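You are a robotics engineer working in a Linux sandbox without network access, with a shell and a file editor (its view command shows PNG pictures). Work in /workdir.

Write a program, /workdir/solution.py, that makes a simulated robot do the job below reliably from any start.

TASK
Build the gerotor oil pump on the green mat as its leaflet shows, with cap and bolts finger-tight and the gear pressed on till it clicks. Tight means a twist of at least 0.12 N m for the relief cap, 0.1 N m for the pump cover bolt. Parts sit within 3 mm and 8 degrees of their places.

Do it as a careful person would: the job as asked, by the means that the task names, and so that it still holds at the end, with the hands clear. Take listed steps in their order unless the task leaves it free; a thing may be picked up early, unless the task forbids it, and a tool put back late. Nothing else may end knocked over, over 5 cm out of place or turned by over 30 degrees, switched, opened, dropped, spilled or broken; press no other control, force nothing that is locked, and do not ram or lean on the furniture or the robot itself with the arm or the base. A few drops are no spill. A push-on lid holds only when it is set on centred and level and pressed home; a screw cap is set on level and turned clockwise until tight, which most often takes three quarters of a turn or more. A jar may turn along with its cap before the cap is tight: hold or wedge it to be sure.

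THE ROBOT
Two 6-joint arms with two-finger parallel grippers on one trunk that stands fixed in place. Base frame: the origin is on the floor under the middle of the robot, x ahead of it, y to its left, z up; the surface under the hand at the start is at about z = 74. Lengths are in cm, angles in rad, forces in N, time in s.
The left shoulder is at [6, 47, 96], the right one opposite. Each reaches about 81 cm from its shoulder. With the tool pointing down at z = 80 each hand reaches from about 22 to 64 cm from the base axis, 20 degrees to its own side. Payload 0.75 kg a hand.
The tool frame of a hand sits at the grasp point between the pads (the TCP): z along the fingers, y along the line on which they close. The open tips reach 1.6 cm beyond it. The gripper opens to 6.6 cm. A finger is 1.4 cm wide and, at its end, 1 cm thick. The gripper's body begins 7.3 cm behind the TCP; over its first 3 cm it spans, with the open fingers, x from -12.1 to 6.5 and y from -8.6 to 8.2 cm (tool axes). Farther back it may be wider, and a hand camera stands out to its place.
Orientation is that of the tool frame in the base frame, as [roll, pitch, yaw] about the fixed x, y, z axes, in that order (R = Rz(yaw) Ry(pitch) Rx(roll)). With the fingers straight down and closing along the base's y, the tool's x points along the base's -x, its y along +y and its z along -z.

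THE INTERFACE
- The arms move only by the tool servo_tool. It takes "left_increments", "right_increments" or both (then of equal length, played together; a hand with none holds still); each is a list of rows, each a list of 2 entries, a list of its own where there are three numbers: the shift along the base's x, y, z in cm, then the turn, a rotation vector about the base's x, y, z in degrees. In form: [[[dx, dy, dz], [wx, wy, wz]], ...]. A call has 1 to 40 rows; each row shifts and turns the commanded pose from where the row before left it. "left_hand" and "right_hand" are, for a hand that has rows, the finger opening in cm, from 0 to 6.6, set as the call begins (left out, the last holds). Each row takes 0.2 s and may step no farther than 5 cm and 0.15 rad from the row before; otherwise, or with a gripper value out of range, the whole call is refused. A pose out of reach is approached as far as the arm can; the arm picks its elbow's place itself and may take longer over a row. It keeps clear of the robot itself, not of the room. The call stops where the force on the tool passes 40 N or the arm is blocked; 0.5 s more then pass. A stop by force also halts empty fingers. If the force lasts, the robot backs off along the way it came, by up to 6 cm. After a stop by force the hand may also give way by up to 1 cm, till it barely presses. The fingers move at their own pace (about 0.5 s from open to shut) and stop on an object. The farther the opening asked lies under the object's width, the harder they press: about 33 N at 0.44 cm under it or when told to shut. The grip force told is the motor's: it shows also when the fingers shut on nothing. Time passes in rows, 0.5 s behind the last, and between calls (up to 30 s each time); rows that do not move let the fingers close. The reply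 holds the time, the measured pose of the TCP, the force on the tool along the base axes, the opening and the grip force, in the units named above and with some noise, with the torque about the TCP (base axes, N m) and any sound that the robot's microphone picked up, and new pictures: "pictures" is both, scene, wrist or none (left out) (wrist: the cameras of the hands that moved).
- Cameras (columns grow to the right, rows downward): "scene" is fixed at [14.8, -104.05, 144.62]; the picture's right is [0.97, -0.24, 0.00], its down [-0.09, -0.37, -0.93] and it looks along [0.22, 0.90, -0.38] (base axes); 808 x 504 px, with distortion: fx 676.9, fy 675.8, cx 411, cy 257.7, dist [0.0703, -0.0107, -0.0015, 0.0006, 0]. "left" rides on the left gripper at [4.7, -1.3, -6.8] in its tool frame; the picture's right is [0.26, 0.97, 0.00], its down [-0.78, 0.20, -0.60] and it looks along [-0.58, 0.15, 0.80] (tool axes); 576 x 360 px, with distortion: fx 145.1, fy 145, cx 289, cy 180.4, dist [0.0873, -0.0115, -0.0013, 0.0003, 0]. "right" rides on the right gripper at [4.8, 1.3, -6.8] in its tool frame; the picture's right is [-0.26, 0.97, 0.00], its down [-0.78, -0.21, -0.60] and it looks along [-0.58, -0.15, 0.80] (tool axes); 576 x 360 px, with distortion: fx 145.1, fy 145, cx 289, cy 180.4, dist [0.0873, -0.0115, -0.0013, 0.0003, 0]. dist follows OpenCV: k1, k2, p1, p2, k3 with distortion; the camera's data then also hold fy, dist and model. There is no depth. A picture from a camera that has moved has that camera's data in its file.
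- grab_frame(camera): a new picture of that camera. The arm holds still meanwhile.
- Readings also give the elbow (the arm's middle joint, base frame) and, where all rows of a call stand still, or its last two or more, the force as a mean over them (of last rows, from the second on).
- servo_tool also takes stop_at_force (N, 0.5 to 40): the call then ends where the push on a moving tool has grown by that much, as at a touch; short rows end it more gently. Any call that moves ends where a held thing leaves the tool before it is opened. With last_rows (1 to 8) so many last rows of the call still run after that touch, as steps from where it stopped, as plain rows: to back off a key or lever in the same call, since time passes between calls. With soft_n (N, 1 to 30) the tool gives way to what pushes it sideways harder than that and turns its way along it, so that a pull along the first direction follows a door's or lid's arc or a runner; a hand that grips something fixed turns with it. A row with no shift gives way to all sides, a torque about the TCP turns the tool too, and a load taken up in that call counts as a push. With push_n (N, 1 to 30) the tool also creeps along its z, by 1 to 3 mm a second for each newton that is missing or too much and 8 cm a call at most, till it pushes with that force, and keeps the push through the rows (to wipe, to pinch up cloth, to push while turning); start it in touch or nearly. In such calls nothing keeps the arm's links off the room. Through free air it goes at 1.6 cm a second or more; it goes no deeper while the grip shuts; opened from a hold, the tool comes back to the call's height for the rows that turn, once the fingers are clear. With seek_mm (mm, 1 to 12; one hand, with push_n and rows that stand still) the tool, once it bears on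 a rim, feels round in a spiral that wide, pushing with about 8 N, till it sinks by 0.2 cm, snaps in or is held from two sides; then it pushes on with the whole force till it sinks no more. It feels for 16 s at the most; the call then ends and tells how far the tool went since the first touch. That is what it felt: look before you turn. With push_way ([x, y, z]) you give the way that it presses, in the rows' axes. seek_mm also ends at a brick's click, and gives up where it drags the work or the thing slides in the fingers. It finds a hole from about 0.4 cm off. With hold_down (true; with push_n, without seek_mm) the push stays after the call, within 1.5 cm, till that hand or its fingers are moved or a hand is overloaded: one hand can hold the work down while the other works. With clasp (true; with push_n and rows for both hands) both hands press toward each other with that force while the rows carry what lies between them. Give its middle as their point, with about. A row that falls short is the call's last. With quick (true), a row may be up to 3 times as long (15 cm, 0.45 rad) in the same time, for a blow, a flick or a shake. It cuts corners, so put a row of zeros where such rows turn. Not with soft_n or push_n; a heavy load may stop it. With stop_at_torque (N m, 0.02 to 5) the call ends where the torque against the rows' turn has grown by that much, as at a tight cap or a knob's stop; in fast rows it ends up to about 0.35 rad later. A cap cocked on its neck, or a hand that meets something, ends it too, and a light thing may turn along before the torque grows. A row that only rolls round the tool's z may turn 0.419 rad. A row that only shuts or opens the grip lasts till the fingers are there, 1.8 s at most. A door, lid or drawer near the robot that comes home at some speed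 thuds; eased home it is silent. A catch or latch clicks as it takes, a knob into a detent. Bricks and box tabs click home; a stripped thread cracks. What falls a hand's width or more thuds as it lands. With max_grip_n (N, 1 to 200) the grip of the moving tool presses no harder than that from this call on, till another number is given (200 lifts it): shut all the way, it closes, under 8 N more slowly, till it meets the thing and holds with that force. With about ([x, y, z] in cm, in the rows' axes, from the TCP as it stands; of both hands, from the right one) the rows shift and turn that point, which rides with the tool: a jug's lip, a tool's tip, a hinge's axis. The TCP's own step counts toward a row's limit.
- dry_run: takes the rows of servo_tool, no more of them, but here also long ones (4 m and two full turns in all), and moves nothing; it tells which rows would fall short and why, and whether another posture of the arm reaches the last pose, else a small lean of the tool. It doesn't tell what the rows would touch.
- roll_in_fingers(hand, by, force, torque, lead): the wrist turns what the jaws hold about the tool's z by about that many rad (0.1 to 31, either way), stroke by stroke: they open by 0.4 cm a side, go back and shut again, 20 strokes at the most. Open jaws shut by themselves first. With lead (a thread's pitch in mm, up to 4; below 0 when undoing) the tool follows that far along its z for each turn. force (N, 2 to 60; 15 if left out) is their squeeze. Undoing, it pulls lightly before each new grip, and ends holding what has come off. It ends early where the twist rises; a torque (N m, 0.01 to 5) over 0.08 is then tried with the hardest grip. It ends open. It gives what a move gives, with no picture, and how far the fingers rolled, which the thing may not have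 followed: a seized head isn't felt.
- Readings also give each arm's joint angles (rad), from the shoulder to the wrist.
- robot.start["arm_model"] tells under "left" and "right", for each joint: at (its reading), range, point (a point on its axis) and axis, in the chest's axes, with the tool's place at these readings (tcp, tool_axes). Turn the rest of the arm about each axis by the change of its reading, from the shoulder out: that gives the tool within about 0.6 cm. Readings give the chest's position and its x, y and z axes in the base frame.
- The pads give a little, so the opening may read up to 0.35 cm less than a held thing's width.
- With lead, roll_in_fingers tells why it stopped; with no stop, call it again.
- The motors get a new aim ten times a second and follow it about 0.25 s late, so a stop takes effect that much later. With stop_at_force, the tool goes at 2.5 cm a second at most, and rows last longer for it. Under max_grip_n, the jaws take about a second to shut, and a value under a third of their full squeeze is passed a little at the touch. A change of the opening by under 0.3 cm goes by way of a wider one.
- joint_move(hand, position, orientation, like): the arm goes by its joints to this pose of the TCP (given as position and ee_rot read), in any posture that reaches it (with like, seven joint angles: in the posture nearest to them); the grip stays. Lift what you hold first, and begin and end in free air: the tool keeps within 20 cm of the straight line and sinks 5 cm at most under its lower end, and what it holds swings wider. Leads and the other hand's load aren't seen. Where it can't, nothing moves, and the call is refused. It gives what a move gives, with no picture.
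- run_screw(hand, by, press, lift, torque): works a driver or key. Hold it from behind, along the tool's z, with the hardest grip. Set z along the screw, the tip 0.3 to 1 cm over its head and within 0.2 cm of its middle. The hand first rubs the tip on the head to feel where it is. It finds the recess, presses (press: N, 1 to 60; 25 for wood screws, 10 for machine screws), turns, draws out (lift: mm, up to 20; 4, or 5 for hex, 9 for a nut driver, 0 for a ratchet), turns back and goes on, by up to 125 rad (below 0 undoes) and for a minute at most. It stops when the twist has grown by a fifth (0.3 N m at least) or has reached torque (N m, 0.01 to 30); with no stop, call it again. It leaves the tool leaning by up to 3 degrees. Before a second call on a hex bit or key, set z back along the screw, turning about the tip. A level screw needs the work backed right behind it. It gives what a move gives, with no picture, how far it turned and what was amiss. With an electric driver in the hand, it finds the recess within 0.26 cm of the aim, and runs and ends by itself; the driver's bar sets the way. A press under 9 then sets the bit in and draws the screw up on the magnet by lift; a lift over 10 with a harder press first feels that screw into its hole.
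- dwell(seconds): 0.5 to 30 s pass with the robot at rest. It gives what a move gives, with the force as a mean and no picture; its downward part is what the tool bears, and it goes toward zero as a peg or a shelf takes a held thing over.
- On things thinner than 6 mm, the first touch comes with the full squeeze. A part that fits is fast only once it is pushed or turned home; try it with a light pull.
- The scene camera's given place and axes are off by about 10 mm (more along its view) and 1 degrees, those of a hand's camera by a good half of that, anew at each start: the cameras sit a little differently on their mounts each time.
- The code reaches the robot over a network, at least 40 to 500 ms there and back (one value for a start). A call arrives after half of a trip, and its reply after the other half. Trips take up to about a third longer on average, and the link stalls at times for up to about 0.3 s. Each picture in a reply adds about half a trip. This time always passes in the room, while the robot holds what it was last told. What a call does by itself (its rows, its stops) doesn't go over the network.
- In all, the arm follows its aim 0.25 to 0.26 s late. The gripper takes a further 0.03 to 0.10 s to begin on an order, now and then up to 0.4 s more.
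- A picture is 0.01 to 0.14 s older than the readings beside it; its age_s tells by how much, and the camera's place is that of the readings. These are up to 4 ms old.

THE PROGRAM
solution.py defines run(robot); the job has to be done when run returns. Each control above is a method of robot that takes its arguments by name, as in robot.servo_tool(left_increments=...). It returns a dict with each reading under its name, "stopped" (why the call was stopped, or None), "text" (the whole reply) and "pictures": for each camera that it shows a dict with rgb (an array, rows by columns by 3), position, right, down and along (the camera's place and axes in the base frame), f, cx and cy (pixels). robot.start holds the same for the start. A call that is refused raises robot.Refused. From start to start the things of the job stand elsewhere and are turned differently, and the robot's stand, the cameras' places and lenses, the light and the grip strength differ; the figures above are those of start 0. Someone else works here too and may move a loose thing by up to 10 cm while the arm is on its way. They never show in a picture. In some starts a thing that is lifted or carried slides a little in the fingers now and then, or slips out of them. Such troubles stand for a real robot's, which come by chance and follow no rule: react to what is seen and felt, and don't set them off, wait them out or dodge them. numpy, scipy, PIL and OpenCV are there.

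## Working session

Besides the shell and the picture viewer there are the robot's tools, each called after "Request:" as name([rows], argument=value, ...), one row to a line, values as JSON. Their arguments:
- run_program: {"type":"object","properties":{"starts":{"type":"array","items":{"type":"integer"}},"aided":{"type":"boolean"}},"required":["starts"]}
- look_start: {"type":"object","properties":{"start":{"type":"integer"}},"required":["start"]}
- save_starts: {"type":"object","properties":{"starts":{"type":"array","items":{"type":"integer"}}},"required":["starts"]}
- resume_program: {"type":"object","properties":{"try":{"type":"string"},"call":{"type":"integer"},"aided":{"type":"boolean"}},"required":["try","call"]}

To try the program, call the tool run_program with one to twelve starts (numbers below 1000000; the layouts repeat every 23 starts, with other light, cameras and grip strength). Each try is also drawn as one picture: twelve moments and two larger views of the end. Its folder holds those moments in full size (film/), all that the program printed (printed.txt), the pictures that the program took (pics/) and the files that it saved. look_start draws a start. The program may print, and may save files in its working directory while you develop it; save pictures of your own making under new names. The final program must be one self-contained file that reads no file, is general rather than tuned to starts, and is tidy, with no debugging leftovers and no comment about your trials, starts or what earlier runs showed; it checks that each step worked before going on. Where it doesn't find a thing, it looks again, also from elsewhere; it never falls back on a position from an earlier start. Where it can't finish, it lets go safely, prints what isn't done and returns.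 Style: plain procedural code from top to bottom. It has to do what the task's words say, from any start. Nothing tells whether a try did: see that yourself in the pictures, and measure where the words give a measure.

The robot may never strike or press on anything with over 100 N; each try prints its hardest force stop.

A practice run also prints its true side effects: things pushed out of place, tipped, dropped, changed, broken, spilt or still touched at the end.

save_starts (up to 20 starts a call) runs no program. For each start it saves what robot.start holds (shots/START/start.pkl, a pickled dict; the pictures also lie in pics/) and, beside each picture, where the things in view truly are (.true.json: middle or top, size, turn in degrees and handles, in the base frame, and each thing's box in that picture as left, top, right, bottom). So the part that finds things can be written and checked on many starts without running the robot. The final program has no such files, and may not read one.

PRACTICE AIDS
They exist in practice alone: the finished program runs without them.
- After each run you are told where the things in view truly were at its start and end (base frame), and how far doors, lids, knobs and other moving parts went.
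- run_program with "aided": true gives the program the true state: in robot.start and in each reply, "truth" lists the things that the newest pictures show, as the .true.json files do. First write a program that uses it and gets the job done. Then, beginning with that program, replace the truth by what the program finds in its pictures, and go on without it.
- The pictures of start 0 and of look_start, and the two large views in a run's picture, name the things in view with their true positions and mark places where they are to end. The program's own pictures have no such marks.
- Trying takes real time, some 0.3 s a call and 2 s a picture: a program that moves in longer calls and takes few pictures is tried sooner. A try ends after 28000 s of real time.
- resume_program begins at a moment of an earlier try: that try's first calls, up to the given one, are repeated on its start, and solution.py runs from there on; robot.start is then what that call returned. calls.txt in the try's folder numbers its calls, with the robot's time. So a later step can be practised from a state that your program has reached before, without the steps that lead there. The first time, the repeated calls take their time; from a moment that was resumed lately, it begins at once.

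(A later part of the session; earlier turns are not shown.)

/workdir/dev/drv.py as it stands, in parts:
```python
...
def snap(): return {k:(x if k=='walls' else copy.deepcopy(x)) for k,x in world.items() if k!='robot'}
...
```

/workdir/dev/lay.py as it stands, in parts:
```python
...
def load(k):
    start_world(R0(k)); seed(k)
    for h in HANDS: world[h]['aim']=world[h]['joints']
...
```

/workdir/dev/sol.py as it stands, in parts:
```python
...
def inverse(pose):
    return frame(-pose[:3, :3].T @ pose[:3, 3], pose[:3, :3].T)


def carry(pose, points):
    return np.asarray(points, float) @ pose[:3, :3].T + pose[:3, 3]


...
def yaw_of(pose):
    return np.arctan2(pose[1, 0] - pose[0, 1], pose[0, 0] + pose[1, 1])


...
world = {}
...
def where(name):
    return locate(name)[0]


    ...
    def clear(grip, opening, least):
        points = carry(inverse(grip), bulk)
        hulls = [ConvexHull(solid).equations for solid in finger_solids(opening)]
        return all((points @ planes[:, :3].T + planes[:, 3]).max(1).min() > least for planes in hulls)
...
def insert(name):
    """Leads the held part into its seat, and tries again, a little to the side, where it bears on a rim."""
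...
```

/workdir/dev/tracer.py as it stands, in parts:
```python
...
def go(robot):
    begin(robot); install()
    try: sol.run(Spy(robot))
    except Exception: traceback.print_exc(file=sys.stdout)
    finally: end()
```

Request:
run_program(starts=[1000,1001,1002,1003,1004,1005,1006,1007,1008,1009,1010,1011])

```text
start 1000: the program ran to its end; ended at 1792 s after 959 calls; force stops 0; side effects: none; picture: runs/032_start1000/film.png
truly, at the start (base frame, cm): pump body middle [59.9, -9.9, 76.0], turned 95.0 degrees; outer rotor middle [46.8, -3.9, 74.7], turned 20.0 degrees; inner rotor with shaft middle [37.5, 5.1, 78.2], turned -65.0 degrees; pump cover middle [62.5, 5.6, 75.0], turned -72.0 degrees; brass relief plunger middle [34.8, -25.7, 74.8], turned -115.0 degrees; red relief spring middle [37.5, -14.4, 76.1], turned -90.0 degrees; pump cover bolt middle [37.5, -2.9, 75.8], turned -90.0 degrees; pump cover bolt middle [37.5, -8.4, 75.8], turned -90.0 degrees; relief cap middle [45.4, -18.4, 74.9], turned 153.0 degrees; drive gear middle [50.3, -24.7, 74.9], turned -101.0 degrees; fuel injector middle [42.8, -37.2, 78.3], turned -90.0 degrees; fuel injector middle [42.8, -42.2, 78.3], turned -90.0 degrees; injector grommet middle [36.0, -36.7, 74.7], turned -90.0 degrees; injector grommet middle [36.0, -41.7, 74.7], turned -90.0 degrees; fuel injector middle [42.8, -47.2, 78.3], turned -90.0 degrees; injector grommet middle [36.0, -46.7, 74.7], turned -90.0 degrees
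truly, at the end (base frame, cm): pump body middle [51.4, -24.4, 76.0], turned 112.0 degrees; outer rotor middle [52.2, -23.8, 76.1], turned -13.0 degrees; inner rotor with shaft middle [52.4, -24.0, 77.6], turned -140.0 degrees; pump cover middle [52.4, -24.0, 77.8], turned -68.0 degrees; pump cover bolt middle [54.2, -28.6, 77.3], turned 130.0 degrees; pump cover bolt middle [50.5, -19.5, 77.3], turned -96.0 degrees; relief cap middle [47.0, -26.2, 78.2], turned 30.0 degrees; drive gear middle [52.4, -24.0, 79.8], turned -90.0 degrees; injector grommet middle [36.0, -36.7, 74.7], turned -90.0 degrees; fuel injector middle [42.8, -37.2, 78.3], turned -90.0 degrees; injector grommet middle [36.0, -41.7, 74.7], turned -90.0 degrees; fuel injector middle [42.8, -42.2, 78.3], turned -90.0 degrees; injector grommet middle [36.0, -46.7, 74.7], turned -90.0 degrees; fuel injector middle [42.8, -47.2, 78.3], turned -90.0 degrees; injector grommet middle [36.0, -51.7, 74.7], turned -90.0 degrees; fuel injector middle [42.8, -52.2, 78.3], turned -90.0 degrees
The pump is built.

start 1001: the program ran to its end; ended at 1758 s after 946 calls; force stops 0; side effects: none; picture: runs/032_start1001/film.png
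truly, at the start (base frame, cm): pump body middle [46.5, -16.1, 76.0], turned -79.0 degrees; outer rotor middle [41.7, -1.8, 74.7], turned -163.0 degrees; inner rotor with shaft middle [32.5, 0.1, 78.2], turned -65.0 degrees; pump cover middle [55.4, -0.1, 75.0], turned -22.0 degrees; brass relief plunger middle [63.7, -11.7, 74.8], turned -17.0 degrees; red relief spring middle [32.5, -19.5, 76.1], turned -90.0 degrees; pump cover bolt middle [32.5, -8.0, 75.8], turned -90.0 degrees; pump cover bolt middle [32.5, -13.5, 75.8], turned -90.0 degrees; relief cap middle [47.2, -26.4, 74.9], turned 2.0 degrees; drive gear middle [61.9, -20.1, 74.9], turned -52.0 degrees; fuel injector middle [37.8, -42.2, 78.3], turned -90.0 degrees; fuel injector middle [37.8, -47.2, 78.3], turned -90.0 degrees; fuel injector middle [37.8, -52.2, 78.3], turned -90.0 degrees; injector grommet middle [31.0, -41.8, 74.7], turned -90.0 degrees; fuel injector middle [37.8, -57.2, 78.3], turned -90.0 degrees; injector grommet middle [31.0, -46.8, 74.7], turned -90.0 degrees
truly, at the end (base frame, cm): pump body middle [47.6, -16.3, 76.0], turned -101.0 degrees; outer rotor middle [46.6, -16.4, 76.1], turned 165.0 degrees; inner rotor with shaft middle [46.7, -16.2, 77.6], turned -129.0 degrees; pump cover middle [46.7, -16.2, 77.8], turned -101.0 degrees; brass relief plunger middle [52.3, -17.3, 75.4], turned -103.0 degrees; pump cover bolt middle [47.6, -11.3, 77.3], turned -140.0 degrees; pump cover bolt middle [45.7, -21.0, 77.3], turned 130.0 degrees; relief cap middle [52.3, -17.2, 78.2], turned -87.0 degrees; drive gear middle [46.7, -16.2, 79.8], turned -14.0 degrees; fuel injector middle [37.8, -42.2, 78.3], turned -90.0 degrees; injector grommet middle [31.0, -41.8, 74.7],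 turned -90.0 degrees; fuel injector middle [37.8, -47.2, 78.3], turned -90.0 degrees; injector grommet middle [31.0, -46.8, 74.7], turned -90.0 degrees; fuel injector middle [37.8, -52.2, 78.3], turned -90.0 degrees; injector grommet middle [31.0, -51.8, 74.7], turned -90.0 degrees; fuel injector middle [37.8, -57.2, 78.3], turned -90.0 degrees
The pump is built.

start 1002: the program ran to its end; ended at 1541 s after 954 calls; force stops 0; side effects: none; picture: runs/032_start1002/film.png
truly, at the start (base frame, cm): pump body middle [49.1, -16.5, 76.0], turned -86.0 degrees; outer rotor middle [60.7, -14.5, 74.7], turned -162.0 degrees; inner rotor with shaft middle [32.5, 5.1, 78.2], turned -65.0 degrees; pump cover middle [50.8, 1.2, 75.0], turned 117.0 degrees; brass relief plunger middle [39.9, -20.6, 74.8], turned -105.0 degrees; red relief spring middle [32.5, -14.5, 76.1], turned -90.0 degrees; pump cover bolt middle [32.5, -3.0, 75.8], turned -90.0 degrees; pump cover bolt middle [32.5, -8.5, 75.8], turned -90.0 degrees; relief cap middle [41.1, -5.3, 74.9], turned -83.0 degrees; drive gear middle [38.7, -29.1, 74.9], turned -169.0 degrees; fuel injector middle [37.8, -37.2, 78.3], turned -90.0 degrees; fuel injector middle [37.8, -42.2, 78.3], turned -90.0 degrees; fuel injector middle [37.8, -47.2, 78.3], turned -90.0 degrees; injector grommet middle [31.0, -36.8, 74.7], turned -90.0 degrees; injector grommet middle [31.0, -41.8, 74.7], turned -90.0 degrees; fuel injector middle [37.8, -52.2, 78.3], turned -90.0 degrees
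truly, at the end (base frame, cm): pump body middle [48.6, -24.8, 76.0], turned -133.0 degrees; outer rotor middle [47.6, -24.3, 76.1], turned 154.0 degrees; inner rotor with shaft middle [47.9, -24.1, 77.6], turned -136.0 degrees; pump cover middle [47.9, -24.1, 77.8], turned 47.0 degrees; pump cover bolt middle [51.2, -20.5, 77.3], turned -160.0 degrees; pump cover bolt middle [44.5, -27.7, 77.3], turned 66.0 degrees; relief cap middle [52.1, -28.1, 78.2], turned -162.0 degrees; drive gear middle [47.9, -24.1, 79.8], turned -175.0 degrees; fuel injector middle [37.8, -37.2, 78.3], turned -90.0 degrees; fuel injector middle [37.8, -42.2, 78.3], turned -90.0 degrees; injector grommet middle [31.0, -36.8, 74.7], turned -90.0 degrees; injector grommet middle [31.0, -41.8, 74.7], turned -90.0 degrees; fuel injector middle [37.8, -47.2, 78.3], turned -90.0 degrees; injector grommet middle [31.0, -46.8, 74.7], turned -90.0 degrees; fuel injector middle [37.8, -52.2, 78.3], turned -90.0 degrees; injector grommet middle [31.0, -51.8, 74.7], turned -90.0 degrees
The pump is built.

start 1003: the program ran to its end; ended at 1415 s after 877 calls; force stops 0; side effects: none; picture: runs/032_start1003/film.png
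truly, at the start (base frame, cm): pump body middle [51.2, 8.3, 76.0], turned -63.0 degrees; outer rotor middle [36.7, 17.4, 74.7], turned 114.0 degrees; inner rotor with shaft middle [30.0, 8.9, 78.2], turned -20.0 degrees; pump cover middle [45.0, 24.0, 75.0], turned -40.0 degrees; brass relief plunger middle [61.4, 15.4, 74.8], turned 137.0 degrees; red relief spring middle [43.8, -4.9, 76.1], turned -45.0 degrees; pump cover bolt middle [35.7, 3.2, 75.8], turned -45.0 degrees; pump cover bolt middle [39.6, -0.7, 75.8], turned -45.0 degrees; relief cap middle [58.9, -8.1, 74.9], turned 150.0 degrees; drive gear middle [59.6, 24.0, 74.9], turned 178.0 degrees; oil pump leaflet middle [73.0, 30.2, 95.3], turned -44.0 degrees; injector grommet middle [58.5, -21.7, 74.7], turned -45.0 degrees; fuel injector middle [63.6, -17.3, 78.3], turned -45.0 degrees; injector grommet middle [62.0, -25.3, 74.7], turned -45.0 degrees; fuel injector middle [67.2, -20.9, 78.3], turned -45.0 degrees
truly, at the end (base frame, cm): pump body middle [43.7, 11.0, 76.0], turned 12.0 degrees; inner rotor with shaft middle [43.9, 9.9, 77.6], turned -29.0 degrees; pump cover middle [43.9, 10.0, 77.8], turned 12.0 degrees; pump cover bolt middle [39.1, 8.9, 77.3], turned -134.0 degrees; pump cover bolt middle [48.7, 11.0, 77.3], turned -16.0 degrees; relief cap middle [42.7, 15.6, 78.2], turned -18.0 degrees; drive gear middle [43.9, 9.9, 79.8], turned 105.0 degrees
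The pump is built.

start 1004: the program ran to its end; ended at 2057 s after 1299 calls; force stops 0; side effects: none; picture: runs/032_start1004/film.png
truly, at the start (base frame, cm): pump body middle [57.2, 7.9, 76.0], turned -38.0 degrees; outer rotor middle [42.1, 11.7, 74.7], turned 27.0 degrees; inner rotor with shaft middle [30.0, 8.9, 78.2], turned -20.0 degrees; pump cover middle [45.9, 25.3, 75.0], turned -154.0 degrees; brass relief plunger middle [54.6, -2.4, 74.8], turned 103.0 degrees; red relief spring middle [43.8, -4.9, 76.1], turned -45.0 degrees; pump cover bolt middle [35.7, 3.2, 75.8], turned -45.0 degrees; pump cover bolt middle [39.6, -0.7, 75.8], turned -45.0 degrees; relief cap middle [59.6, 22.0, 74.9], turned 2.0 degrees; drive gear middle [48.6, 0.5, 74.9], turned -53.0 degrees; oil pump leaflet middle [72.4, 30.2, 95.3], turned -46.0 degrees; fuel injector middle [63.6, -17.3, 78.3], turned -45.0 degrees; injector grommet middle [58.5, -21.7, 74.7], turned -45.0 degrees; injector grommet middle [62.0, -25.3, 74.7], turned -45.0 degrees; fuel injector middle [67.2, -20.9, 78.3], turned -45.0 degrees
truly, at the end (base frame, cm): pump body middle [50.1, 16.8, 76.0], turned 47.0 degrees; inner rotor with shaft middle [50.9, 16.1, 77.6], turned 12.0 degrees; pump cover middle [50.9, 16.0, 77.8], turned -133.0 degrees; pump cover bolt middle [47.5, 12.5, 77.3], turned -92.0 degrees; pump cover bolt middle [54.2, 19.7, 77.3], turned 24.0 degrees; relief cap middle [46.6, 20.1, 78.2], turned 16.0 degrees; drive gear middle [50.9, 16.1, 79.8], turned -41.0 degrees
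The pump is built.

start 1005: the program ran to its end; ended at 1612 s after 1032 calls; force stops 0; side effects: none; picture: runs/032_start1005/film.png
truly, at the start (base frame, cm): pump body middle [46.2, -5.3, 76.0], turned -174.0 degrees; outer rotor middle [43.5, 9.7, 74.7], turned -19.0 degrees; inner rotor with shaft middle [32.5, 15.1, 78.2], turned -65.0 degrees; pump cover middle [62.2, 3.6, 75.0], turned -94.0 degrees; brass relief plunger middle [27.2, -21.5, 74.8], turned 50.0 degrees; red relief spring middle [32.5, -4.4, 76.1], turned -90.0 degrees; pump cover bolt middle [32.5, 7.1, 75.8], turned -90.0 degrees; pump cover bolt middle [32.5, 1.6, 75.8], turned -90.0 degrees; relief cap middle [37.3, -17.6, 74.9], turned 59.0 degrees; drive gear middle [55.3, -18.4, 74.9], turned -149.0 degrees; fuel injector middle [37.8, -27.2, 78.3], turned -90.0 degrees; fuel injector middle [37.8, -32.2, 78.3], turned -90.0 degrees; injector grommet middle [31.0, -26.7, 74.7], turned -90.0 degrees; injector grommet middle [31.0, -31.7, 74.7], turned -90.0 degrees; fuel injector middle [37.8, -37.2, 78.3], turned -90.0 degrees; injector grommet middle [31.0, -36.7, 74.7], turned -90.0 degrees
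truly, at the end (base frame, cm): pump body middle [41.2, -11.8, 76.0], turned 84.0 degrees; outer rotor middle [42.2, -11.6, 76.1], turned -29.0 degrees; inner rotor with shaft middle [42.1, -11.9, 77.6], turned -55.0 degrees; pump cover middle [42.2, -11.9, 77.8], turned -96.0 degrees; pump cover bolt middle [41.7, -16.8, 77.3], turned 97.0 degrees; pump cover bolt middle [42.6, -7.0, 77.3], turned -119.0 degrees; relief cap middle [36.4, -11.4, 78.2], turned 116.0 degrees; drive gear middle [42.1, -11.9, 79.8], turned -117.0 degrees; fuel injector middle [37.8, -32.2, 78.3], turned -90.0 degrees; fuel injector middle [37.8, -37.2, 78.3], turned -90.0 degrees; fuel injector middle [37.8, -27.2, 78.3], turned -90.0 degrees; fuel injector middle [37.8, -42.2, 78.3], turned -90.0 degrees; injector grommet middle [31.0, -31.7, 74.7], turned -90.0 degrees; injector grommet middle [31.0, -36.7, 74.7], turned -90.0 degrees; injector grommet middle [31.0, -26.7, 74.7], turned -90.0 degrees; injector grommet middle [31.0, -41.7, 74.7], turned -90.0 degrees
The pump is built.

start 1006: the program ran to its end; ended at 1780 s after 1064 calls; force stops 0; side effects: none; picture: runs/032_start1006/film.png
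truly, at the start (base frame, cm): pump body middle [65.6, -15.5, 76.0], turned 127.0 degrees; outer rotor middle [45.4, 7.6, 74.7], turned -49.0 degrees; inner rotor with shaft middle [37.5, 5.1, 78.2], turned -65.0 degrees; pump cover middle [58.3, -1.0, 75.0], turned -1.0 degrees; brass relief plunger middle [53.0, -8.9, 74.8], turned 136.0 degrees; red relief spring middle [37.5, -14.5, 76.1], turned -90.0 degrees; pump cover bolt middle [37.5, -3.0, 75.8], turned -90.0 degrees; pump cover bolt middle [37.5, -8.5, 75.8], turned -90.0 degrees; relief cap middle [42.6, -19.4, 74.9], turned -27.0 degrees; drive gear middle [47.7, -4.6, 74.9], turned -8.0 degrees; fuel injector middle [42.8, -37.2, 78.3], turned -90.0 degrees; injector grommet middle [36.0, -36.8, 74.7], turned -90.0 degrees; fuel injector middle [42.8, -42.2, 78.3], turned -90.0 degrees; injector grommet middle [36.0, -41.8, 74.7], turned -90.0 degrees; fuel injector middle [42.8, -47.2, 78.3], turned -90.0 degrees; injector grommet middle [36.0, -46.8, 74.7], turned -90.0 degrees
truly, at the end (base frame, cm): pump body middle [49.9, -22.8, 76.0], turned 102.0 degrees; outer rotor middle [50.8, -22.3, 76.1], turned -164.0 degrees; pump cover middle [50.8, -22.6, 77.8], turned -78.0 degrees; brass relief plunger middle [45.2, -23.8, 75.4], turned 96.0 degrees; pump cover bolt middle [51.8, -27.4, 77.3], turned 138.0 degrees; pump cover bolt middle [49.9, -17.8, 77.3], turned -99.0 degrees; relief cap middle [45.2, -23.8, 78.2], turned 78.0 degrees; drive gear middle [50.8, -22.6, 79.8], turned -34.0 degrees; injector grommet middle [36.0, -36.8, 74.7], turned -90.0 degrees; fuel injector middle [42.8, -42.2, 78.3], turned -90.0 degrees; injector grommet middle [36.0, -41.8, 74.7], turned -90.0 degrees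; injector grommet middle [36.0, -46.8, 74.7], turned -90.0 degrees; fuel injector middle [42.8, -47.2, 78.3], turned -90.0 degrees; injector grommet middle [36.0, -51.8, 74.7], turned -90.0 degrees; fuel injector middle [42.8, -52.2, 78.3], turned -90.0 degrees; rail spacer middle [36.0, -57.3, 76.0], turned -90.0 degrees
The pump is built.

start 1007: the program ran to its end; ended at 1498 s after 965 calls; force stops 0; side effects: none; picture: runs/032_start1007/film.png
truly, at the start (base frame, cm): pump body middle [43.8, -1.2, 76.0], turned 174.0 degrees; outer rotor middle [43.2, 26.4, 74.7], turned -128.0 degrees; inner rotor with shaft middle [32.5, 20.1, 78.2], turned -65.0 degrees; pump cover middle [63.2, 13.5, 75.0], turned -100.0 degrees; brass relief plunger middle [39.2, 8.9, 74.8], turned 71.0 degrees; red relief spring middle [32.5, 0.5, 76.1], turned -90.0 degrees; pump cover bolt middle [32.5, 12.0, 75.8], turned -90.0 degrees; pump cover bolt middle [32.5, 6.5, 75.8], turned -90.0 degrees; relief cap middle [35.3, -14.5, 74.9], turned -122.0 degrees; drive gear middle [51.7, 18.1, 74.9], turned -92.0 degrees; fuel injector middle [37.8, -22.2, 78.3], turned -90.0 degrees; fuel injector middle [37.8, -27.2, 78.3], turned -90.0 degrees; injector grommet middle [31.0, -21.8, 74.7], turned -90.0 degrees; injector grommet middle [31.0, -26.8, 74.7], turned -90.0 degrees; fuel injector middle [37.8, -32.2, 78.3], turned -90.0 degrees; injector grommet middle [31.0, -31.8, 74.7], turned -90.0 degrees
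truly, at the end (base frame, cm): pump body middle [40.6, 12.6, 76.0], turned 34.0 degrees; inner rotor with shaft middle [41.2, 11.8, 77.6], turned -80.0 degrees; pump cover middle [41.1, 11.8, 77.8], turned -146.0 degrees; pump cover bolt middle [37.1, 9.0, 77.3], turned 170.0 degrees; pump cover bolt middle [45.2, 14.5, 77.3], turned -68.0 degrees; relief cap middle [37.9, 16.5, 78.2], turned 56.0 degrees; drive gear middle [41.2, 11.8, 79.8], turned -105.0 degrees; fuel injector middle [37.8, -32.2, 78.3], turned -90.0 degrees; fuel injector middle [37.8, -37.2, 78.3], turned -90.0 degrees; fuel injector middle [37.8, -27.2, 78.3], turned -90.0 degrees; rail spacer middle [31.0, -42.3, 76.0], turned -90.0 degrees; injector grommet middle [31.0, -31.8, 74.7], turned -90.0 degrees; injector grommet middle [31.0, -36.8, 74.7], turned -90.0 degrees; injector grommet middle [31.0, -26.8, 74.7], turned -90.0 degrees; fuel injector middle [37.8, -22.2, 78.3], turned -90.0 degrees; brass pressure sensor middle [38.5, -42.6, 77.8], turned -90.0 degrees
The pump is built.

start 1008: the program ran to its end; ended at 2128 s after 1175 calls; force stops 0; side effects: none; picture: runs/032_start1008/film.png
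truly, at the start (base frame, cm): pump body middle [47.1, -8.4, 76.0], turned 122.0 degrees; outer rotor middle [42.0, 15.1, 74.7], turned -110.0 degrees; inner rotor with shaft middle [32.5, 15.1, 78.2], turned -65.0 degrees; pump cover middle [62.7, 11.1, 75.0], turned -70.0 degrees; brass relief plunger middle [34.7, -12.1, 74.8], turned -12.0 degrees; red relief spring middle [32.5, -4.5, 76.1], turned -90.0 degrees; pump cover bolt middle [32.5, 7.0, 75.8], turned -90.0 degrees; pump cover bolt middle [32.5, 1.5, 75.8], turned -90.0 degrees; relief cap middle [38.1, 4.4, 74.9], turned 82.0 degrees; drive gear middle [59.8, -2.0, 74.9], turned -176.0 degrees; fuel injector middle [37.8, -27.2, 78.3], turned -90.0 degrees; injector grommet middle [31.0, -26.8, 74.7], turned -90.0 degrees; fuel injector middle [37.8, -32.2, 78.3], turned -90.0 degrees; injector grommet middle [31.0, -31.8, 74.7], turned -90.0 degrees; fuel injector middle [37.8, -37.2, 78.3], turned -90.0 degrees; injector grommet middle [31.0, -36.8, 74.7], turned -90.0 degrees
truly, at the end (base frame, cm): pump body middle [42.6, 10.9, 76.0], turned -171.0 degrees; inner rotor with shaft middle [42.5, 11.9, 77.6], turned -110.0 degrees; pump cover middle [42.5, 11.9, 77.8], turned -171.0 degrees; pump cover bolt middle [47.3, 12.7, 77.3], turned -73.0 degrees; pump cover bolt middle [37.6, 11.1, 77.3], turned 148.0 degrees; relief cap middle [43.4, 6.2, 78.2], turned 12.0 degrees; drive gear middle [42.5, 11.9, 79.8], turned -61.0 degrees; fuel injector middle [37.8, -32.2, 78.3], turned -90.0 degrees; fuel injector middle [37.8, -37.2, 78.3], turned -90.0 degrees; fuel injector middle [37.8, -27.2, 78.3], turned -90.0 degrees; fuel injector middle [37.8, -42.2, 78.3], turned -90.0 degrees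; injector grommet middle [31.0, -31.8, 74.7], turned -90.0 degrees; injector grommet middle [31.0, -36.8, 74.7], turned -90.0 degrees; injector grommet middle [31.0, -26.8, 74.7], turned -90.0 degrees; injector grommet middle [31.0, -41.8, 74.7], turned -90.0 degrees; rail spacer middle [31.0, -47.3, 76.0], turned -90.0 degrees
Trouble: the outer rotor slipped out of the fingers
Trouble: the outer rotor slipped out of the fingers
The pump is built.

start 1009: the program ran to its end; ended at 1605 s after 994 calls; force stops 0; side effects: none; picture: runs/032_start1009/film.png
truly, at the start (base frame, cm): pump body middle [54.3, -13.9, 76.0], turned 102.0 degrees; outer rotor middle [41.8, 10.9, 74.7], turned 22.0 degrees; inner rotor with shaft middle [32.5, 15.1, 78.2], turned -65.0 degrees; pump cover middle [63.1, 12.7, 75.0], turned 91.0 degrees; brass relief plunger middle [51.5, 5.3, 74.8], turned -56.0 degrees; red relief spring middle [32.5, -4.4, 76.1], turned -90.0 degrees; pump cover bolt middle [32.5, 7.1, 75.8], turned -90.0 degrees; pump cover bolt middle [32.5, 1.6, 75.8], turned -90.0 degrees; relief cap middle [51.1, 11.8, 74.9], turned 122.0 degrees; drive gear middle [26.8, 4.2, 74.9], turned -109.0 degrees; fuel injector middle [37.8, -27.2, 78.3], turned -90.0 degrees; fuel injector middle [37.8, -32.2, 78.3], turned -90.0 degrees; injector grommet middle [31.0, -26.7, 74.7], turned -90.0 degrees; fuel injector middle [37.8, -37.2, 78.3], turned -90.0 degrees; injector grommet middle [31.0, -31.7, 74.7], turned -90.0 degrees; injector grommet middle [31.0, -36.7, 74.7], turned -90.0 degrees
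truly, at the end (base frame, cm): pump body middle [40.7, 8.6, 76.0], turned 3.0 degrees; inner rotor with shaft middle [40.7, 7.6, 77.6], turned -70.0 degrees; pump cover middle [40.7, 7.6, 77.8], turned 3.0 degrees; pump cover bolt middle [35.8, 7.3, 77.3], turned 174.0 degrees; pump cover bolt middle [45.6, 7.9, 77.3], turned -96.0 degrees; relief cap middle [40.4, 13.4, 78.2], turned 141.0 degrees; drive gear middle [40.7, 7.6, 79.8], turned -130.0 degrees; fuel injector middle [37.8, -32.2, 78.3], turned -90.0 degrees; fuel injector middle [37.8, -37.2, 78.3], turned -90.0 degrees; fuel injector middle [37.8, -27.2, 78.3], turned -90.0 degrees; fuel injector middle [37.8, -42.2, 78.3], turned -90.0 degrees; injector grommet middle [31.0, -31.7, 74.7], turned -90.0 degrees; injector grommet middle [31.0, -36.7, 74.7], turned -90.0 degrees; injector grommet middle [31.0, -26.7, 74.7], turned -90.0 degrees; injector grommet middle [31.0, -41.7, 74.7], turned -90.0 degrees; rail spacer middle [31.0, -47.2, 76.0], turned -90.0 degrees
Trouble: the outer rotor slipped out of the fingers
The pump is built.

start 1010: the program ran to its end; ended at 2148 s after 1279 calls; force stops 0; side effects: none; picture: runs/032_start1010/film.png
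truly, at the start (base frame, cm): pump body middle [55.2, -1.0, 76.0], turned 168.0 degrees; outer rotor middle [45.0, 16.5, 74.7], turned 179.0 degrees; inner rotor with shaft middle [37.5, 15.1, 78.2], turned -65.0 degrees; pump cover middle [63.5, 18.3, 75.0], turned 139.0 degrees; brass relief plunger middle [50.1, 13.2, 74.8], turned -7.0 degrees; red relief spring middle [37.5, -4.5, 76.1], turned -90.0 degrees; pump cover bolt middle [37.5, 7.0, 75.8], turned -90.0 degrees; pump cover bolt middle [37.5, 1.5, 75.8], turned -90.0 degrees; relief cap middle [45.5, -18.6, 74.9], turned -61.0 degrees; drive gear middle [64.5, -18.4, 74.9], turned -72.0 degrees; fuel injector middle [42.8, -27.2, 78.3], turned -90.0 degrees; injector grommet middle [36.0, -26.8, 74.7], turned -90.0 degrees; fuel injector middle [42.8, -32.2, 78.3], turned -90.0 degrees; injector grommet middle [36.0, -31.8, 74.7], turned -90.0 degrees; fuel injector middle [42.8, -37.2, 78.3], turned -90.0 degrees; injector grommet middle [36.0, -36.8, 74.7], turned -90.0 degrees
truly, at the end (base frame, cm): pump body middle [46.9, 15.2, 76.0], turned 58.0 degrees; inner rotor with shaft middle [47.7, 14.7, 77.6], turned -85.0 degrees; pump cover middle [47.7, 14.7, 77.8], turned 57.0 degrees; pump cover bolt middle [45.1, 10.5, 77.3], turned -147.0 degrees; pump cover bolt middle [50.3, 18.8, 77.3], turned -11.0 degrees; relief cap middle [42.8, 17.8, 78.2], turned -72.0 degrees; drive gear middle [64.5, -18.4, 74.9], turned -72.0 degrees; injector grommet middle [36.0, -31.8, 74.7], turned -90.0 degrees; injector grommet middle [36.0, -36.8, 74.7], turned -90.0 degrees; fuel injector middle [42.8, -32.2, 78.3], turned -90.0 degrees; fuel injector middle [42.8, -37.2, 78.3], turned -90.0 degrees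; injector grommet middle [36.0, -26.8, 74.7], turned -90.0 degrees; fuel injector middle [42.8, -27.2, 78.3], turned -90.0 degrees; injector grommet middle [36.0, -41.8, 74.7], turned -90.0 degrees; fuel injector middle [42.8, -42.2, 78.3], turned -90.0 degrees; rail spacer middle [36.0, -47.3, 76.0], turned -90.0 degrees
Trouble: the outer rotor slipped out of the fingers
Trouble: there is no way to get at the gear
Trouble: there is no way to get at the gear
Trouble: there is no way to get at the gear
Trouble: there is no way to get at the gear
Trouble: there is no way to get at the gear
Trouble: there is no way to get at the gear
Trouble: there is no way to get at the gear
Trouble: there is no way to get at the gear
Trouble: there is no way to get at the gear
Not done: fitting the gear.

start 1011: the program ran to its end; ended at 1892 s after 1275 calls; force stops 0; side effects: none; picture: runs/032_start1011/film.png
truly, at the start (base frame, cm): pump body middle [50.8, 2.2, 76.0], turned -96.0 degrees; outer rotor middle [46.1, 13.7, 74.7], turned 83.0 degrees; inner rotor with shaft middle [37.5, 15.1, 78.2], turned -65.0 degrees; pump cover middle [67.7, 12.3, 75.0], turned 48.0 degrees; brass relief plunger middle [46.8, -7.2, 74.8], turned 19.0 degrees; red relief spring middle [37.5, -4.5, 76.1], turned -90.0 degrees; pump cover bolt middle [37.5, 7.0, 75.8], turned -90.0 degrees; pump cover bolt middle [37.5, 1.5, 75.8], turned -90.0 degrees; relief cap middle [51.1, -13.6, 74.9], turned 34.0 degrees; drive gear middle [44.6, -15.5, 74.9], turned 63.0 degrees; fuel injector middle [42.8, -27.2, 78.3], turned -90.0 degrees; injector grommet middle [36.0, -26.8, 74.7], turned -90.0 degrees; fuel injector middle [42.8, -32.2, 78.3], turned -90.0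 degrees; injector grommet middle [36.0, -31.8, 74.7], turned -90.0 degrees; fuel injector middle [42.8, -37.2, 78.3], turned -90.0 degrees; injector grommet middle [36.0, -36.8, 74.7], turned -90.0 degrees
truly, at the end (base frame, cm): pump body middle [47.6, 15.5, 76.0], turned 68.0 degrees; inner rotor with shaft middle [48.5, 15.1, 77.6], turned -76.0 degrees; pump cover middle [48.5, 15.1, 77.8], turned 68.0 degrees; pump cover bolt middle [46.7, 10.6, 77.3], turned -131.0 degrees; pump cover bolt middle [50.3, 19.7, 77.3], turned 86.0 degrees; relief cap middle [43.1, 17.3, 78.2], turned -17.0 degrees; drive gear middle [48.5, 15.1, 79.8], turned 87.0 degrees; fuel injector middle [42.8, -32.2, 78.3], turned -90.0 degrees; injector grommet middle [36.0, -31.8, 74.7], turned -90.0 degrees; injector grommet middle [36.0, -36.8, 74.7], turned -90.0 degrees; fuel injector middle [42.8, -37.2, 78.3], turned -90.0 degrees; fuel injector middle [42.8, -27.2, 78.3], turned -90.0 degrees; injector grommet middle [36.0, -26.8, 74.7], turned -90.0 degrees; injector grommet middle [36.0, -41.8, 74.7], turned -90.0 degrees; fuel injector middle [42.8, -42.2, 78.3], turned -90.0 degrees; rail spacer middle [36.0, -47.3, 76.0], turned -90.0 degrees
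Trouble: the body is not where it was
Trouble: the bolt 2 slipped out of the fingers
Trouble: the gear is not where it was
The pump is built.
```

```bash
cd /workdir; ls runs/032_start1010 | head; ls runs/032_start1010/pics | wc -l; ls runs/032_start1010/pics | head -5; tail -3 runs/032_start1010/calls.txt | cut -c1-200; cd dev; export OMP_NUM_THREADS=1 OPENBLAS_NUM_THREADS=1; python3 mock.py 21 44 67 90 113 136 159 182 2>&1 | cut -c1-220 | tail -9
```

```text
calls.txt
film
film.png
pics
printed.txt
solution.py
446
000_left.json
000_left.png
000_right.json
000_right.png
000_scene.json
1277 2139.1 s joint_move
1278 2142.7 s servo_tool
1279 2147.4 s servo_tool
21 left out:l27> plu:l0> bod:l33[5.8/5.5]> out:r7> out:l14/0.0 inn:l0/-0.0 plu:l0/0.0 spr:l7/0.1 cap:r14> cap:l0/0.0 cov:l21/0.4 bol1:l0/0.0 bol2:l0/-0.0 gea:r21> gea:l7/-0.0 6s
44 left out:l21> plu:l0> bod:l33[6.2/6.5]> out:r7> out:l7/0.0 inn:l0/0.0 plu:l0/0.0 spr:l7/-0.0 cap:r7> cap:l0/0.0 cov:l21/-0.3 bol1:l0/0.0 bol2:l0/-0.0 gea:r21> gea:l0/-0.0 6s
67 left out:l21> plu:l0> bod:l33[6.2/12.5]> out:r14> out:l7/0.0 inn:l0/0.0 plu:l0/0.0 spr:l7/0.1 cap:r14> cap:l0/0.0 cov:l21/0.4 bol1:l0/0.0 bol2:l0/-0.0 gea:r21> gea:l0/-0.0 5s
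90 left out:l27> plu:l0> bod:l33[5.8/5.5]> out:r7> out:l14/0.0 inn:l0/-0.0 plu:l0/0.0 spr:l7/-0.0 cap:r14> cap:l0/0.0 cov:l21/0.4 bol1:l0/0.0 bol2:l0/-0.0 gea:r21[0.0/9.5]> gea:l0/-0.0 6s
113 left out:l14> plu:l0> bod:l33[5.8/6.5]> out:l14> out:l0/0.0 inn:l0/-0.0 plu:l0/0.0 spr:l7/0.1 cap:r14> cap:l0/0.0 cov:l21/-0.3 bol1:l0/0.0 bol2:l0/-0.0 gea:r21> gea:l0/-0.0 6s
136 left out:l14> plu:l0> bod:l33[5.8/5.5]> out:l14> out:l0/-0.0 inn:l0/0.0 plu:l0/0.0 spr:l7/0.1 cap:r7> cap:l0/0.0 cov:l21/0.4 bol1:l0/0.0 bol2:l0/-0.0 gea:r21> gea:l0/-0.0 5s
159 left out:l14> plu:l0> bod:l33[5.8/6.5]> out:l14> out:l0/0.0 inn:l0/-0.0 plu:l0/0.0 spr:l7/-0.0 cap:r14> cap:l0/0.0 cov:l21/-0.3 bol1:l0/0.0 bol2:l0/-0.0 gea:r21> gea:l0/0.0 6s
182 left out:l14> plu:l0> bod:l33[5.8/6.5]> out:l14> out:l0/-0.0 inn:l0/0.0 plu:l0/0.0 spr:l7/0.1 cap:r14> cap:l0/0.0 cov:l21/0.4 bol1:l0/0.0 bol2:l0/-0.0 gea:r21> gea:l0/-0.0 6s
```

View /workdir/runs/032_start1010/film.png

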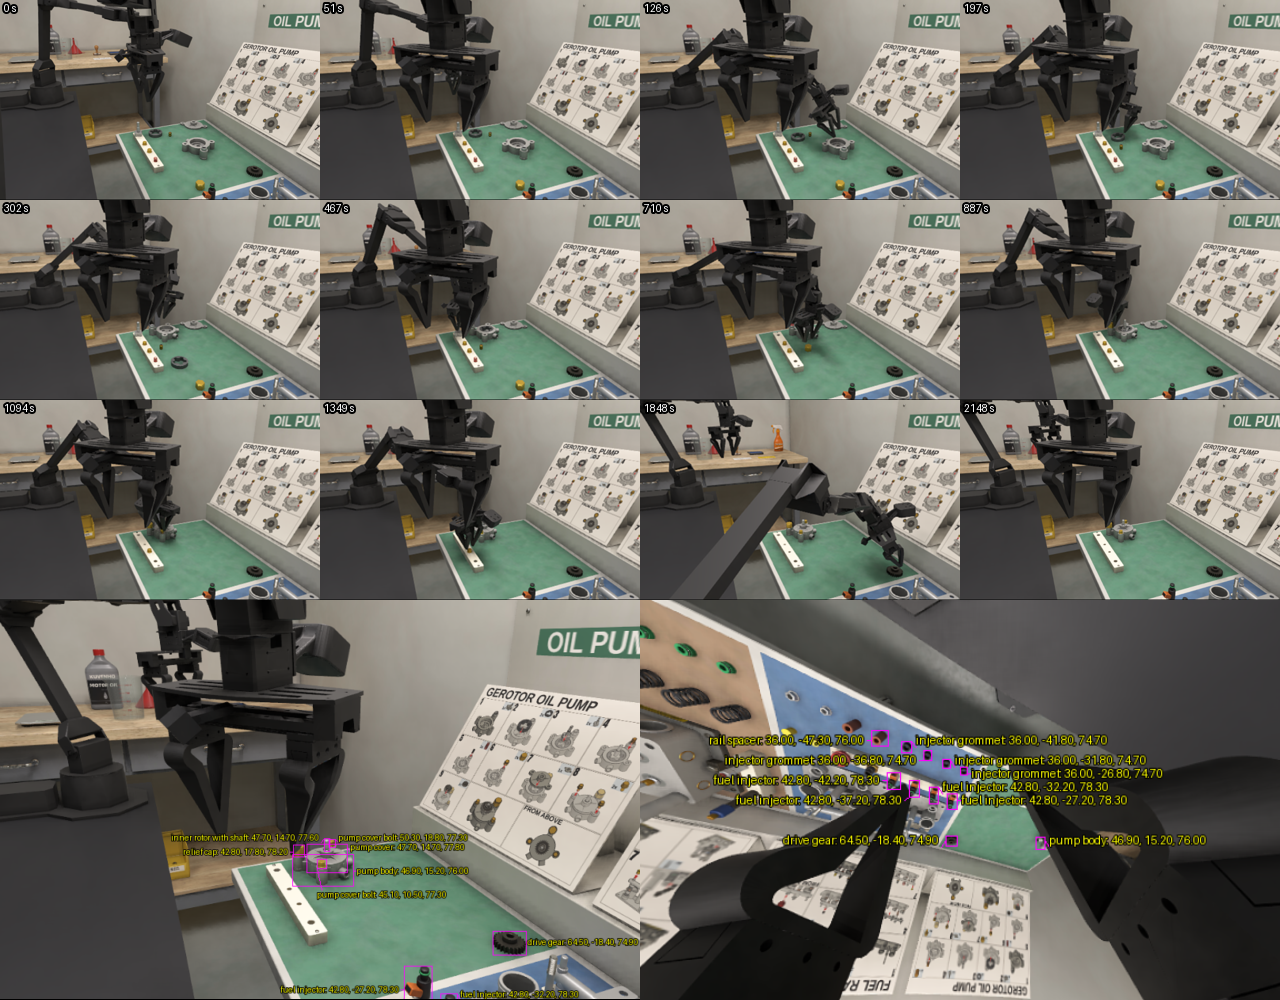

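```bash
cd /workdir; cat runs/032_start1010/pics/010_left.json 2>/dev/null | head -c 700; echo; sed -n 1,200p dev/drv.py | head -70; cat dev/lay.py | head -40
```

```text
"""dev driver: wraps sol with logging"""
import sys,pickle,time,copy,traceback,importlib
import numpy as np, cv2
import sol
from sol import *
np.set_printoptions(suppress=True,precision=2,linewidth=220)
D={'n':0,'pics':[],'truth':{},'calls':0,'t0':time.time(),'quiet':False}
NAMES={'pump body':'body','outer rotor':'outer rotor','inner rotor with shaft':'inner rotor','pump cover':'cover','brass relief plunger':'plunger','red relief spring':'spring','relief cap':'cap','drive gear':'gear'}
MID={'body':(0,1.025,2.0),'outer rotor':(0,0,.7),'inner rotor':(0,0,2.2),'cover':(0,0,1),'plunger':(0,0,.8),'spring':(0,0,1.2),'cap':(0,0,.95),'gear':(0,0,.9),'bolt 1':(0,0,-.2),'bolt 2':(0,0,-.2)}
def note_truth(r):
    for t in r.get('truth') or []:
        n=NAMES.get(t['name'])
        if t['name']=='pump cover bolt':
            c=[b for b in('bolt 1','bolt 2') if known(b)]
            if len(c)==2: n=min(c,key=lambda b:length(where(b)[:3,3]-t['centre']))
        if n: D['truth'][n]=dict(t,call=D['calls'])
def true_pose(n,t=None):
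    t=t or D['truth'][n]
    return upright(*t['centre'],np.radians(t['yaw']+(30 if n.startswith(('cap','bolt')) else 0)))@frame(-np.array(MID[n]))
def tr(*names):
    for n in names:
        if n in D['truth'] and known(n):
            t=D['truth'][n]; W=where(n)
            print('   truth',n,t['centre'],'yaw',t['yaw'],'tilt',t['tilt'],'foot',t['foot_top_z'],'| est-true',carry(W,MID[n])-t['centre'],'yaw',round(np.degrees(wrap(yaw_of(W)-yaw_of(true_pose(n)))),1),'lean',round(np.degrees(lean_of(W)),1),'(stale)' if t['call']<D['calls'] else '')
class Spy:
    def __init__(s,r): s.r=r; s.start=r.start; s.Refused=r.Refused
    def __getattr__(s,control):
        def f(**k):
            flush(); r=getattr(s.r,control)(**k); D['calls']+=1; D['last']=r; note_truth(r)
            D.setdefault('moves',[]).append((D['calls'],r.get('time'),{x:v for x,v in k.items() if 'incre' not in x},{h:(np.copy(world[h]['aim']),world[h]['joints'].copy(),world[h]['sag'].copy(),world[h]['band'].copy(),r.get(h+'_force'),r.get(h+'_gripper_width'),r.get(h+'_gripper_force')) for h in HANDS}))
            if r.get('stopped'): print('   STOP',D['calls'],r['stopped'][:110])
            t=[l for l in r['text'].split('\n') if not l.startswith(('left_','right_','chest','time','stopped','stops so far','left joints allow','right joints allow')) and 'picture' not in l and 'truth' not in l[:8] and l.strip()]
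            if t: print('   TEXT',D['calls'],' | '.join(t)[:160])
            return r
        return f
_match=sol.match
def match(view,name,farthest=45):
    f=_match(view,name,farthest); view.setdefault('log',[]).append(f"{name}:{f['score']:.2f}/{f['count']:.0f}/{f.get('strain',0):.0f}"); return f
sol.match=match
_hv=sol.hand_view
def hand_view(hand,picture):
    flush(); reply=D.get('last',{})
    v=_hv(hand,picture); D['view']=v; v['n']=D['n']; D['n']+=1; v['call']=D['calls']
    D['snap']=D.get('snap',[]); D['snap'].append({'hand':hand,'picture':picture,'world':snap(),'call':D['calls'],'truth':reply.get('truth')})
    return v
sol.hand_view=hand_view
def snap(): return {k:(x if k=='walls' else copy.deepcopy(x)) for k,x in world.items() if k!='robot'}
def flush():
    v=D.pop('view',None)
    if v is None: return
    print(f"  pic {v['n']} call {v['call']} {v['hand']}",' '.join(x for x in v.get('log',[])[-14:] if not x.endswith(':0.00/0/0') and (not D.get('only') or x.split(':')[0] in D['only'])))
    D['snap'][-1]['after']=snap()
_tr=sol.take_readings
def take_readings(r):
    flush(); _tr(r)
sol.take_readings=take_readings
def dump_snaps():
    S=D.get('snap',[])
    for s in S:
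        p=dict(s['picture']); p['rgb']=cv2.imencode('.png',np.asarray(p['rgb']))[1]; s['picture']=p
    for i in range(0,len(S),40): pickle.dump(S[i:i+40],open(f'snap{i//40:02d}.pkl','wb'))
def load_snaps(run):
    import glob,os
    d=glob.glob(f'/workdir/runs/*{run}')[-1]
    if os.path.exists(d+'/snap.pkl'): return pickle.load(open(d+'/snap.pkl','rb'))
    S=[s for f in sorted(glob.glob(d+'/snap*.pkl')) for s in pickle.load(open(f,'rb'))]
    for s in S: s['picture']['rgb']=cv2.imdecode(s['picture']['rgb'],1)
    return S
def begin(robot):
    sys.stdout=open('out.txt','w',buffering=1); D['t0']=time.time()
from drv import *
import drv, json, glob, sol
def things(k):
    seen={}
    for f in sorted(glob.glob(f'/workdir/shots/{k}/pics/*.true.json')):
        d=json.load(open(f)); d=d if isinstance(d,list) else d.get('things',d)
        for t in d: seen[(t['name'],tuple(t['centre']))]=t
    return list(seen.values())
class R0:
    def __init__(s,k): s.start=pickle.load(open(f'/workdir/shots/{k}/start.pkl','rb'))
def load(k):
    start_world(R0(k)); seed(k)
    for h in HANDS: world[h]['aim']=world[h]['joints']
def top(k,sc=3.6,size=(300,300)):
    im=np.full((*size,3),255,np.uint8); px=lambda p:(int((42-p[1])*sc),int((92-p[0])*sc))
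    for h,y in (('l',47),('r',-47)):
        for r in (53,72): cv2.circle(im,px((6,y)),int(r*sc),(200,200,255) if r==53 else (230,230,230),1)
    if known('rack'):
        Q=carry(where('rack'),[(-6,-7.5,0),(36,-7.5,0),(36,34.5,0),(-6,34.5,0)]); cv2.polylines(im,[np.array([px(p) for p in Q])],True,(0,160,0))
    for n in THINGS:
        if known(n):
            for p in carry(where(n),shape_of(n)['edges'][:,:3]): cv2.circle(im,px(p),0,{'cap':(255,0,0),'plunger':(200,150,0),'spring':(255,0,0),'gear':(0,0,255),'cover':(0,150,150),'outer rotor':(150,0,150)}.get(n,(0,0,0)),-1)
    cv2.putText(im,str(k),(3,14),0,.5,(0,0,0)); return im
if __name__=='__main__':
    ims=[]
    for k in range(23):
        try: load(k)
        except Exception as e: print(k,e)
        ims.append(top(k,3.0,(230,255))); print(k,[n for n in THINGS if not known(n)],end='; ')
    ims.append(ims[0]*0); cv2.imwrite('../v/a.png',np.vstack([np.hstack(ims[i:i+6]) for i in range(0,24,6)])[...,::-1])
```

```bash
cd /workdir; cat > solution.py <<'EOF'
import sys; sys.path.insert(0,'/workdir/dev')
import tracer as T
def run(robot):
    def stop(): raise SystemExit
    T.sol.place_body=stop
    try: T.go(robot)
    except SystemExit: pass
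    import pickle; pickle.dump(T.snap(),open('world.pkl','wb'))
EOF
cd dev; export OMP_NUM_THREADS=1; cat > t_mat.py <<'EOF'
from drv import *
import glob,os
for run in sorted(glob.glob('/workdir/runs/03[01]_*')+glob.glob('/workdir/runs/02[5-9]_*')):
    f=run+'/snap00.pkl'
    if not os.path.exists(f): continue
    s=[s for s in pickle.load(open(f,'rb')) if 'mat' in s['world']]
    if not s: continue
    world.clear(); world.update(s[0]['world']); P,h=world['mat']; c=carry(inverse(where('rack'))@P,[(-h[0],-h[1],0),(h[0],h[1],0)])
    print(run[-12:],int(run.split('start')[1])%23,c[:,:2].T.ravel().round(1),'yaw %.1f'%np.degrees(yaw_of(P)),where('rack')[:2,3].round(1))
EOF
python3 t_mat.py | sort -k2 -n | cut -c1-90
```

```text
026_start552 0 [-7.1 36.9 -6.2 33.3] yaw -89.5 [36.9 14.9]
031_start943 0 [-7.1 36.4 -6.3 33.2] yaw -89.6 [36.9 14.8]
025_start576 1 [-7.4 36.6 -6.1 33.4] yaw -90.4 [37.6  4.9]
030_start921 1 [-7.3 36.7 -6.3 33.2] yaw -90.4 [37.6  4.9]
025_start600 2 [-7.1 36.4 -6.  33.5] yaw -89.8 [32.9 14.8]
031_start945 2 [-7.2 36.3 -6.  33.5] yaw -89.9 [32.9 14.7]
030_start923 3 [-7.5 36.5 -6.1 33.4] yaw -89.7 [32.1 10.1]
025_start625 4 [-7.3 36.2 -6.1 33.4] yaw -89.7 [37.3  4.6]
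031_start947 4 [-7.2 36.3 -6.2 33.3] yaw -89.7 [37.3  4.7]
025_start557 5 [-7.2 36.3 -6.1 33.4] yaw -89.9 [38.3 15.5]
031_start948 5 [-7.  36.5 -6.2 33.3] yaw -89.8 [38.2 15.1]
030_start926 6 [-7.2 36.8 -6.1 33.4] yaw -90.1 [32.6 25.2]
030_start927 7 [-7.3 36.2 -6.1 33.4] yaw -89.6 [32.5 25.3]
026_start652 8 [-7.3 36.2 -5.9 33.6] yaw -89.6 [32.8 20.8]
030_start928 8 [-7.1 36.4 -6.  33.5] yaw -89.7 [32.6 20.8]
026_start676 9 [-7.2 36.8 -6.  33.5] yaw -90.0 [32.4 -0. ]
031_start952 9 [-7.3 36.2 -5.9 33.1] yaw -89.9 [32.4  0.2]
026_start884 10 [-7.3 36.7 -6.2 33.3] yaw -89.6 [43.1 10.5]
030_start930 10 [-7.2 36.8 -6.2 33.3] yaw -89.6 [43.2 10.1]
026_start701 11 [-7.2 36.8 -6.2 33.3] yaw -90.1 [37.7  4.8]
031_start954 11 [-7.4 36.6 -6.1 33.4] yaw -90.1 [37.7  4.6]
030_start932 12 [-7.3 36.2 -6.  33. ] yaw -90.2 [32.6  0.2]
030_start933 13 [-7.2 36.3 -5.8 33.7] yaw -89.9 [32.3  5. ]
026_start727 14 [-7.5 36.5 -6.4 33.6] yaw -44.7 [29.7  9.3]
031_start957 14 [-7.6 36.4 -6.4 33.1] yaw -44.7 [29.8  9.4]
026_start751 15 [-7.4 37.1 -6.2 33.8] yaw -44.9 [30.2  8.3]
031_start958 15 [-7.4 36.6 -6.3 33.7] yaw -44.7 [30.3  8.3]
030_start936 16 [-7.  37.  -4.9 33.6] yaw -90.1 [32.8 14.7]
026_start776 17 [-7.3 36.7 -6.1 33.4] yaw -89.1 [36.9  5.8]
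031_start960 17 [-7.5 36.5 -6.  33.5] yaw -89.1 [37.   5.8]
026_start800 18 [-6.9 36.6 -6.3 33.7] yaw -89.7 [32.7 20.3]
030_start938 18 [-7.4 36.6 -5.9 33.6] yaw -89.8 [32.7 20.4]
030_start939 19 [-7.1 36.4 -5.8 33.7] yaw -89.9 [32.2 15. ]
026_start825 20 [-7.3 36.2 -5.9 33.6] yaw -90.9 [32.8 14.2]
030_start940 20 [-7.4 36.6 -6.2 33.3] yaw -91.0 [32.8 14.5]
031_start963 20 [-7.2 36.8 -5.7 33.3] yaw -90.9 [32.7 14.3]
026_start849 21 [-7.1 36.4 -6.1 33.4] yaw -89.4 [37.8 15.7]
031_start964 21 [-7.  37.  -6.1 33.4] yaw -89.4 [37.9 15.6]
026_start873 22 [-7.3 36.2 -6.  33.5] yaw -89.8 [37.9 15.1]
031_start965 22 [-7.3 36.7 -6.2 33.3] yaw -89.8 [37.9 14.9]
```

Request:
run_program(starts=[1010], aided=true)

```text
start 1010: the program ran to its end; ended at 61 s after 32 calls; force stops 0; side effects: none; picture: runs/033_start1010/film.png
truly, at the start (base frame, cm): pump body middle [55.2, -1.0, 76.0], turned 168.0 degrees; outer rotor middle [45.0, 16.5, 74.7], turned 179.0 degrees; inner rotor with shaft middle [37.5, 15.1, 78.2], turned -65.0 degrees; pump cover middle [63.5, 18.3, 75.0], turned 139.0 degrees; brass relief plunger middle [50.1, 13.2, 74.8], turned -7.0 degrees; red relief spring middle [37.5, -4.5, 76.1], turned -90.0 degrees; pump cover bolt middle [37.5, 7.0, 75.8], turned -90.0 degrees; pump cover bolt middle [37.5, 1.5, 75.8], turned -90.0 degrees; relief cap middle [45.5, -18.6, 74.9], turned -61.0 degrees; drive gear middle [64.5, -18.4, 74.9], turned -72.0 degrees; fuel injector middle [42.8, -27.2, 78.3], turned -90.0 degrees; injector grommet middle [36.0, -26.8, 74.7], turned -90.0 degrees; fuel injector middle [42.8, -32.2, 78.3], turned -90.0 degrees; injector grommet middle [36.0, -31.8, 74.7], turned -90.0 degrees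; fuel injector middle [42.8, -37.2, 78.3], turned -90.0 degrees; injector grommet middle [36.0, -36.8, 74.7], turned -90.0 degrees
truly, at the end (base frame, cm): pump body middle [55.2, -1.0, 76.0], turned 168.0 degrees; outer rotor middle [45.0, 16.5, 74.7], turned 179.0 degrees; inner rotor with shaft middle [37.5, 15.1, 78.2], turned -65.0 degrees; pump cover middle [63.5, 18.3, 75.0], turned 139.0 degrees; brass relief plunger middle [50.1, 13.2, 74.8], turned -7.0 degrees; red relief spring middle [37.5, -4.5, 76.1], turned -90.0 degrees; pump cover bolt middle [37.5, 7.0, 75.8], turned -90.0 degrees; pump cover bolt middle [37.5, 1.5, 75.8], turned -90.0 degrees; relief cap middle [45.5, -18.6, 74.9], turned -61.0 degrees; drive gear middle [64.5, -18.4, 74.9], turned -72.0 degrees; oil pump leaflet middle [82.7, 0.6, 95.3], turned -90.0 degrees; injector grommet middle [36.0, -31.8, 74.7], turned -90.0 degrees; injector grommet middle [36.0, -36.8, 74.7], turned -90.0 degrees; fuel injector middle [42.8, -32.2, 78.3], turned -90.0 degrees; fuel injector middle [42.8, -37.2, 78.3], turned -90.0 degrees; fuel injector middle [42.8, -27.2, 78.3], turned -90.0 degrees
```

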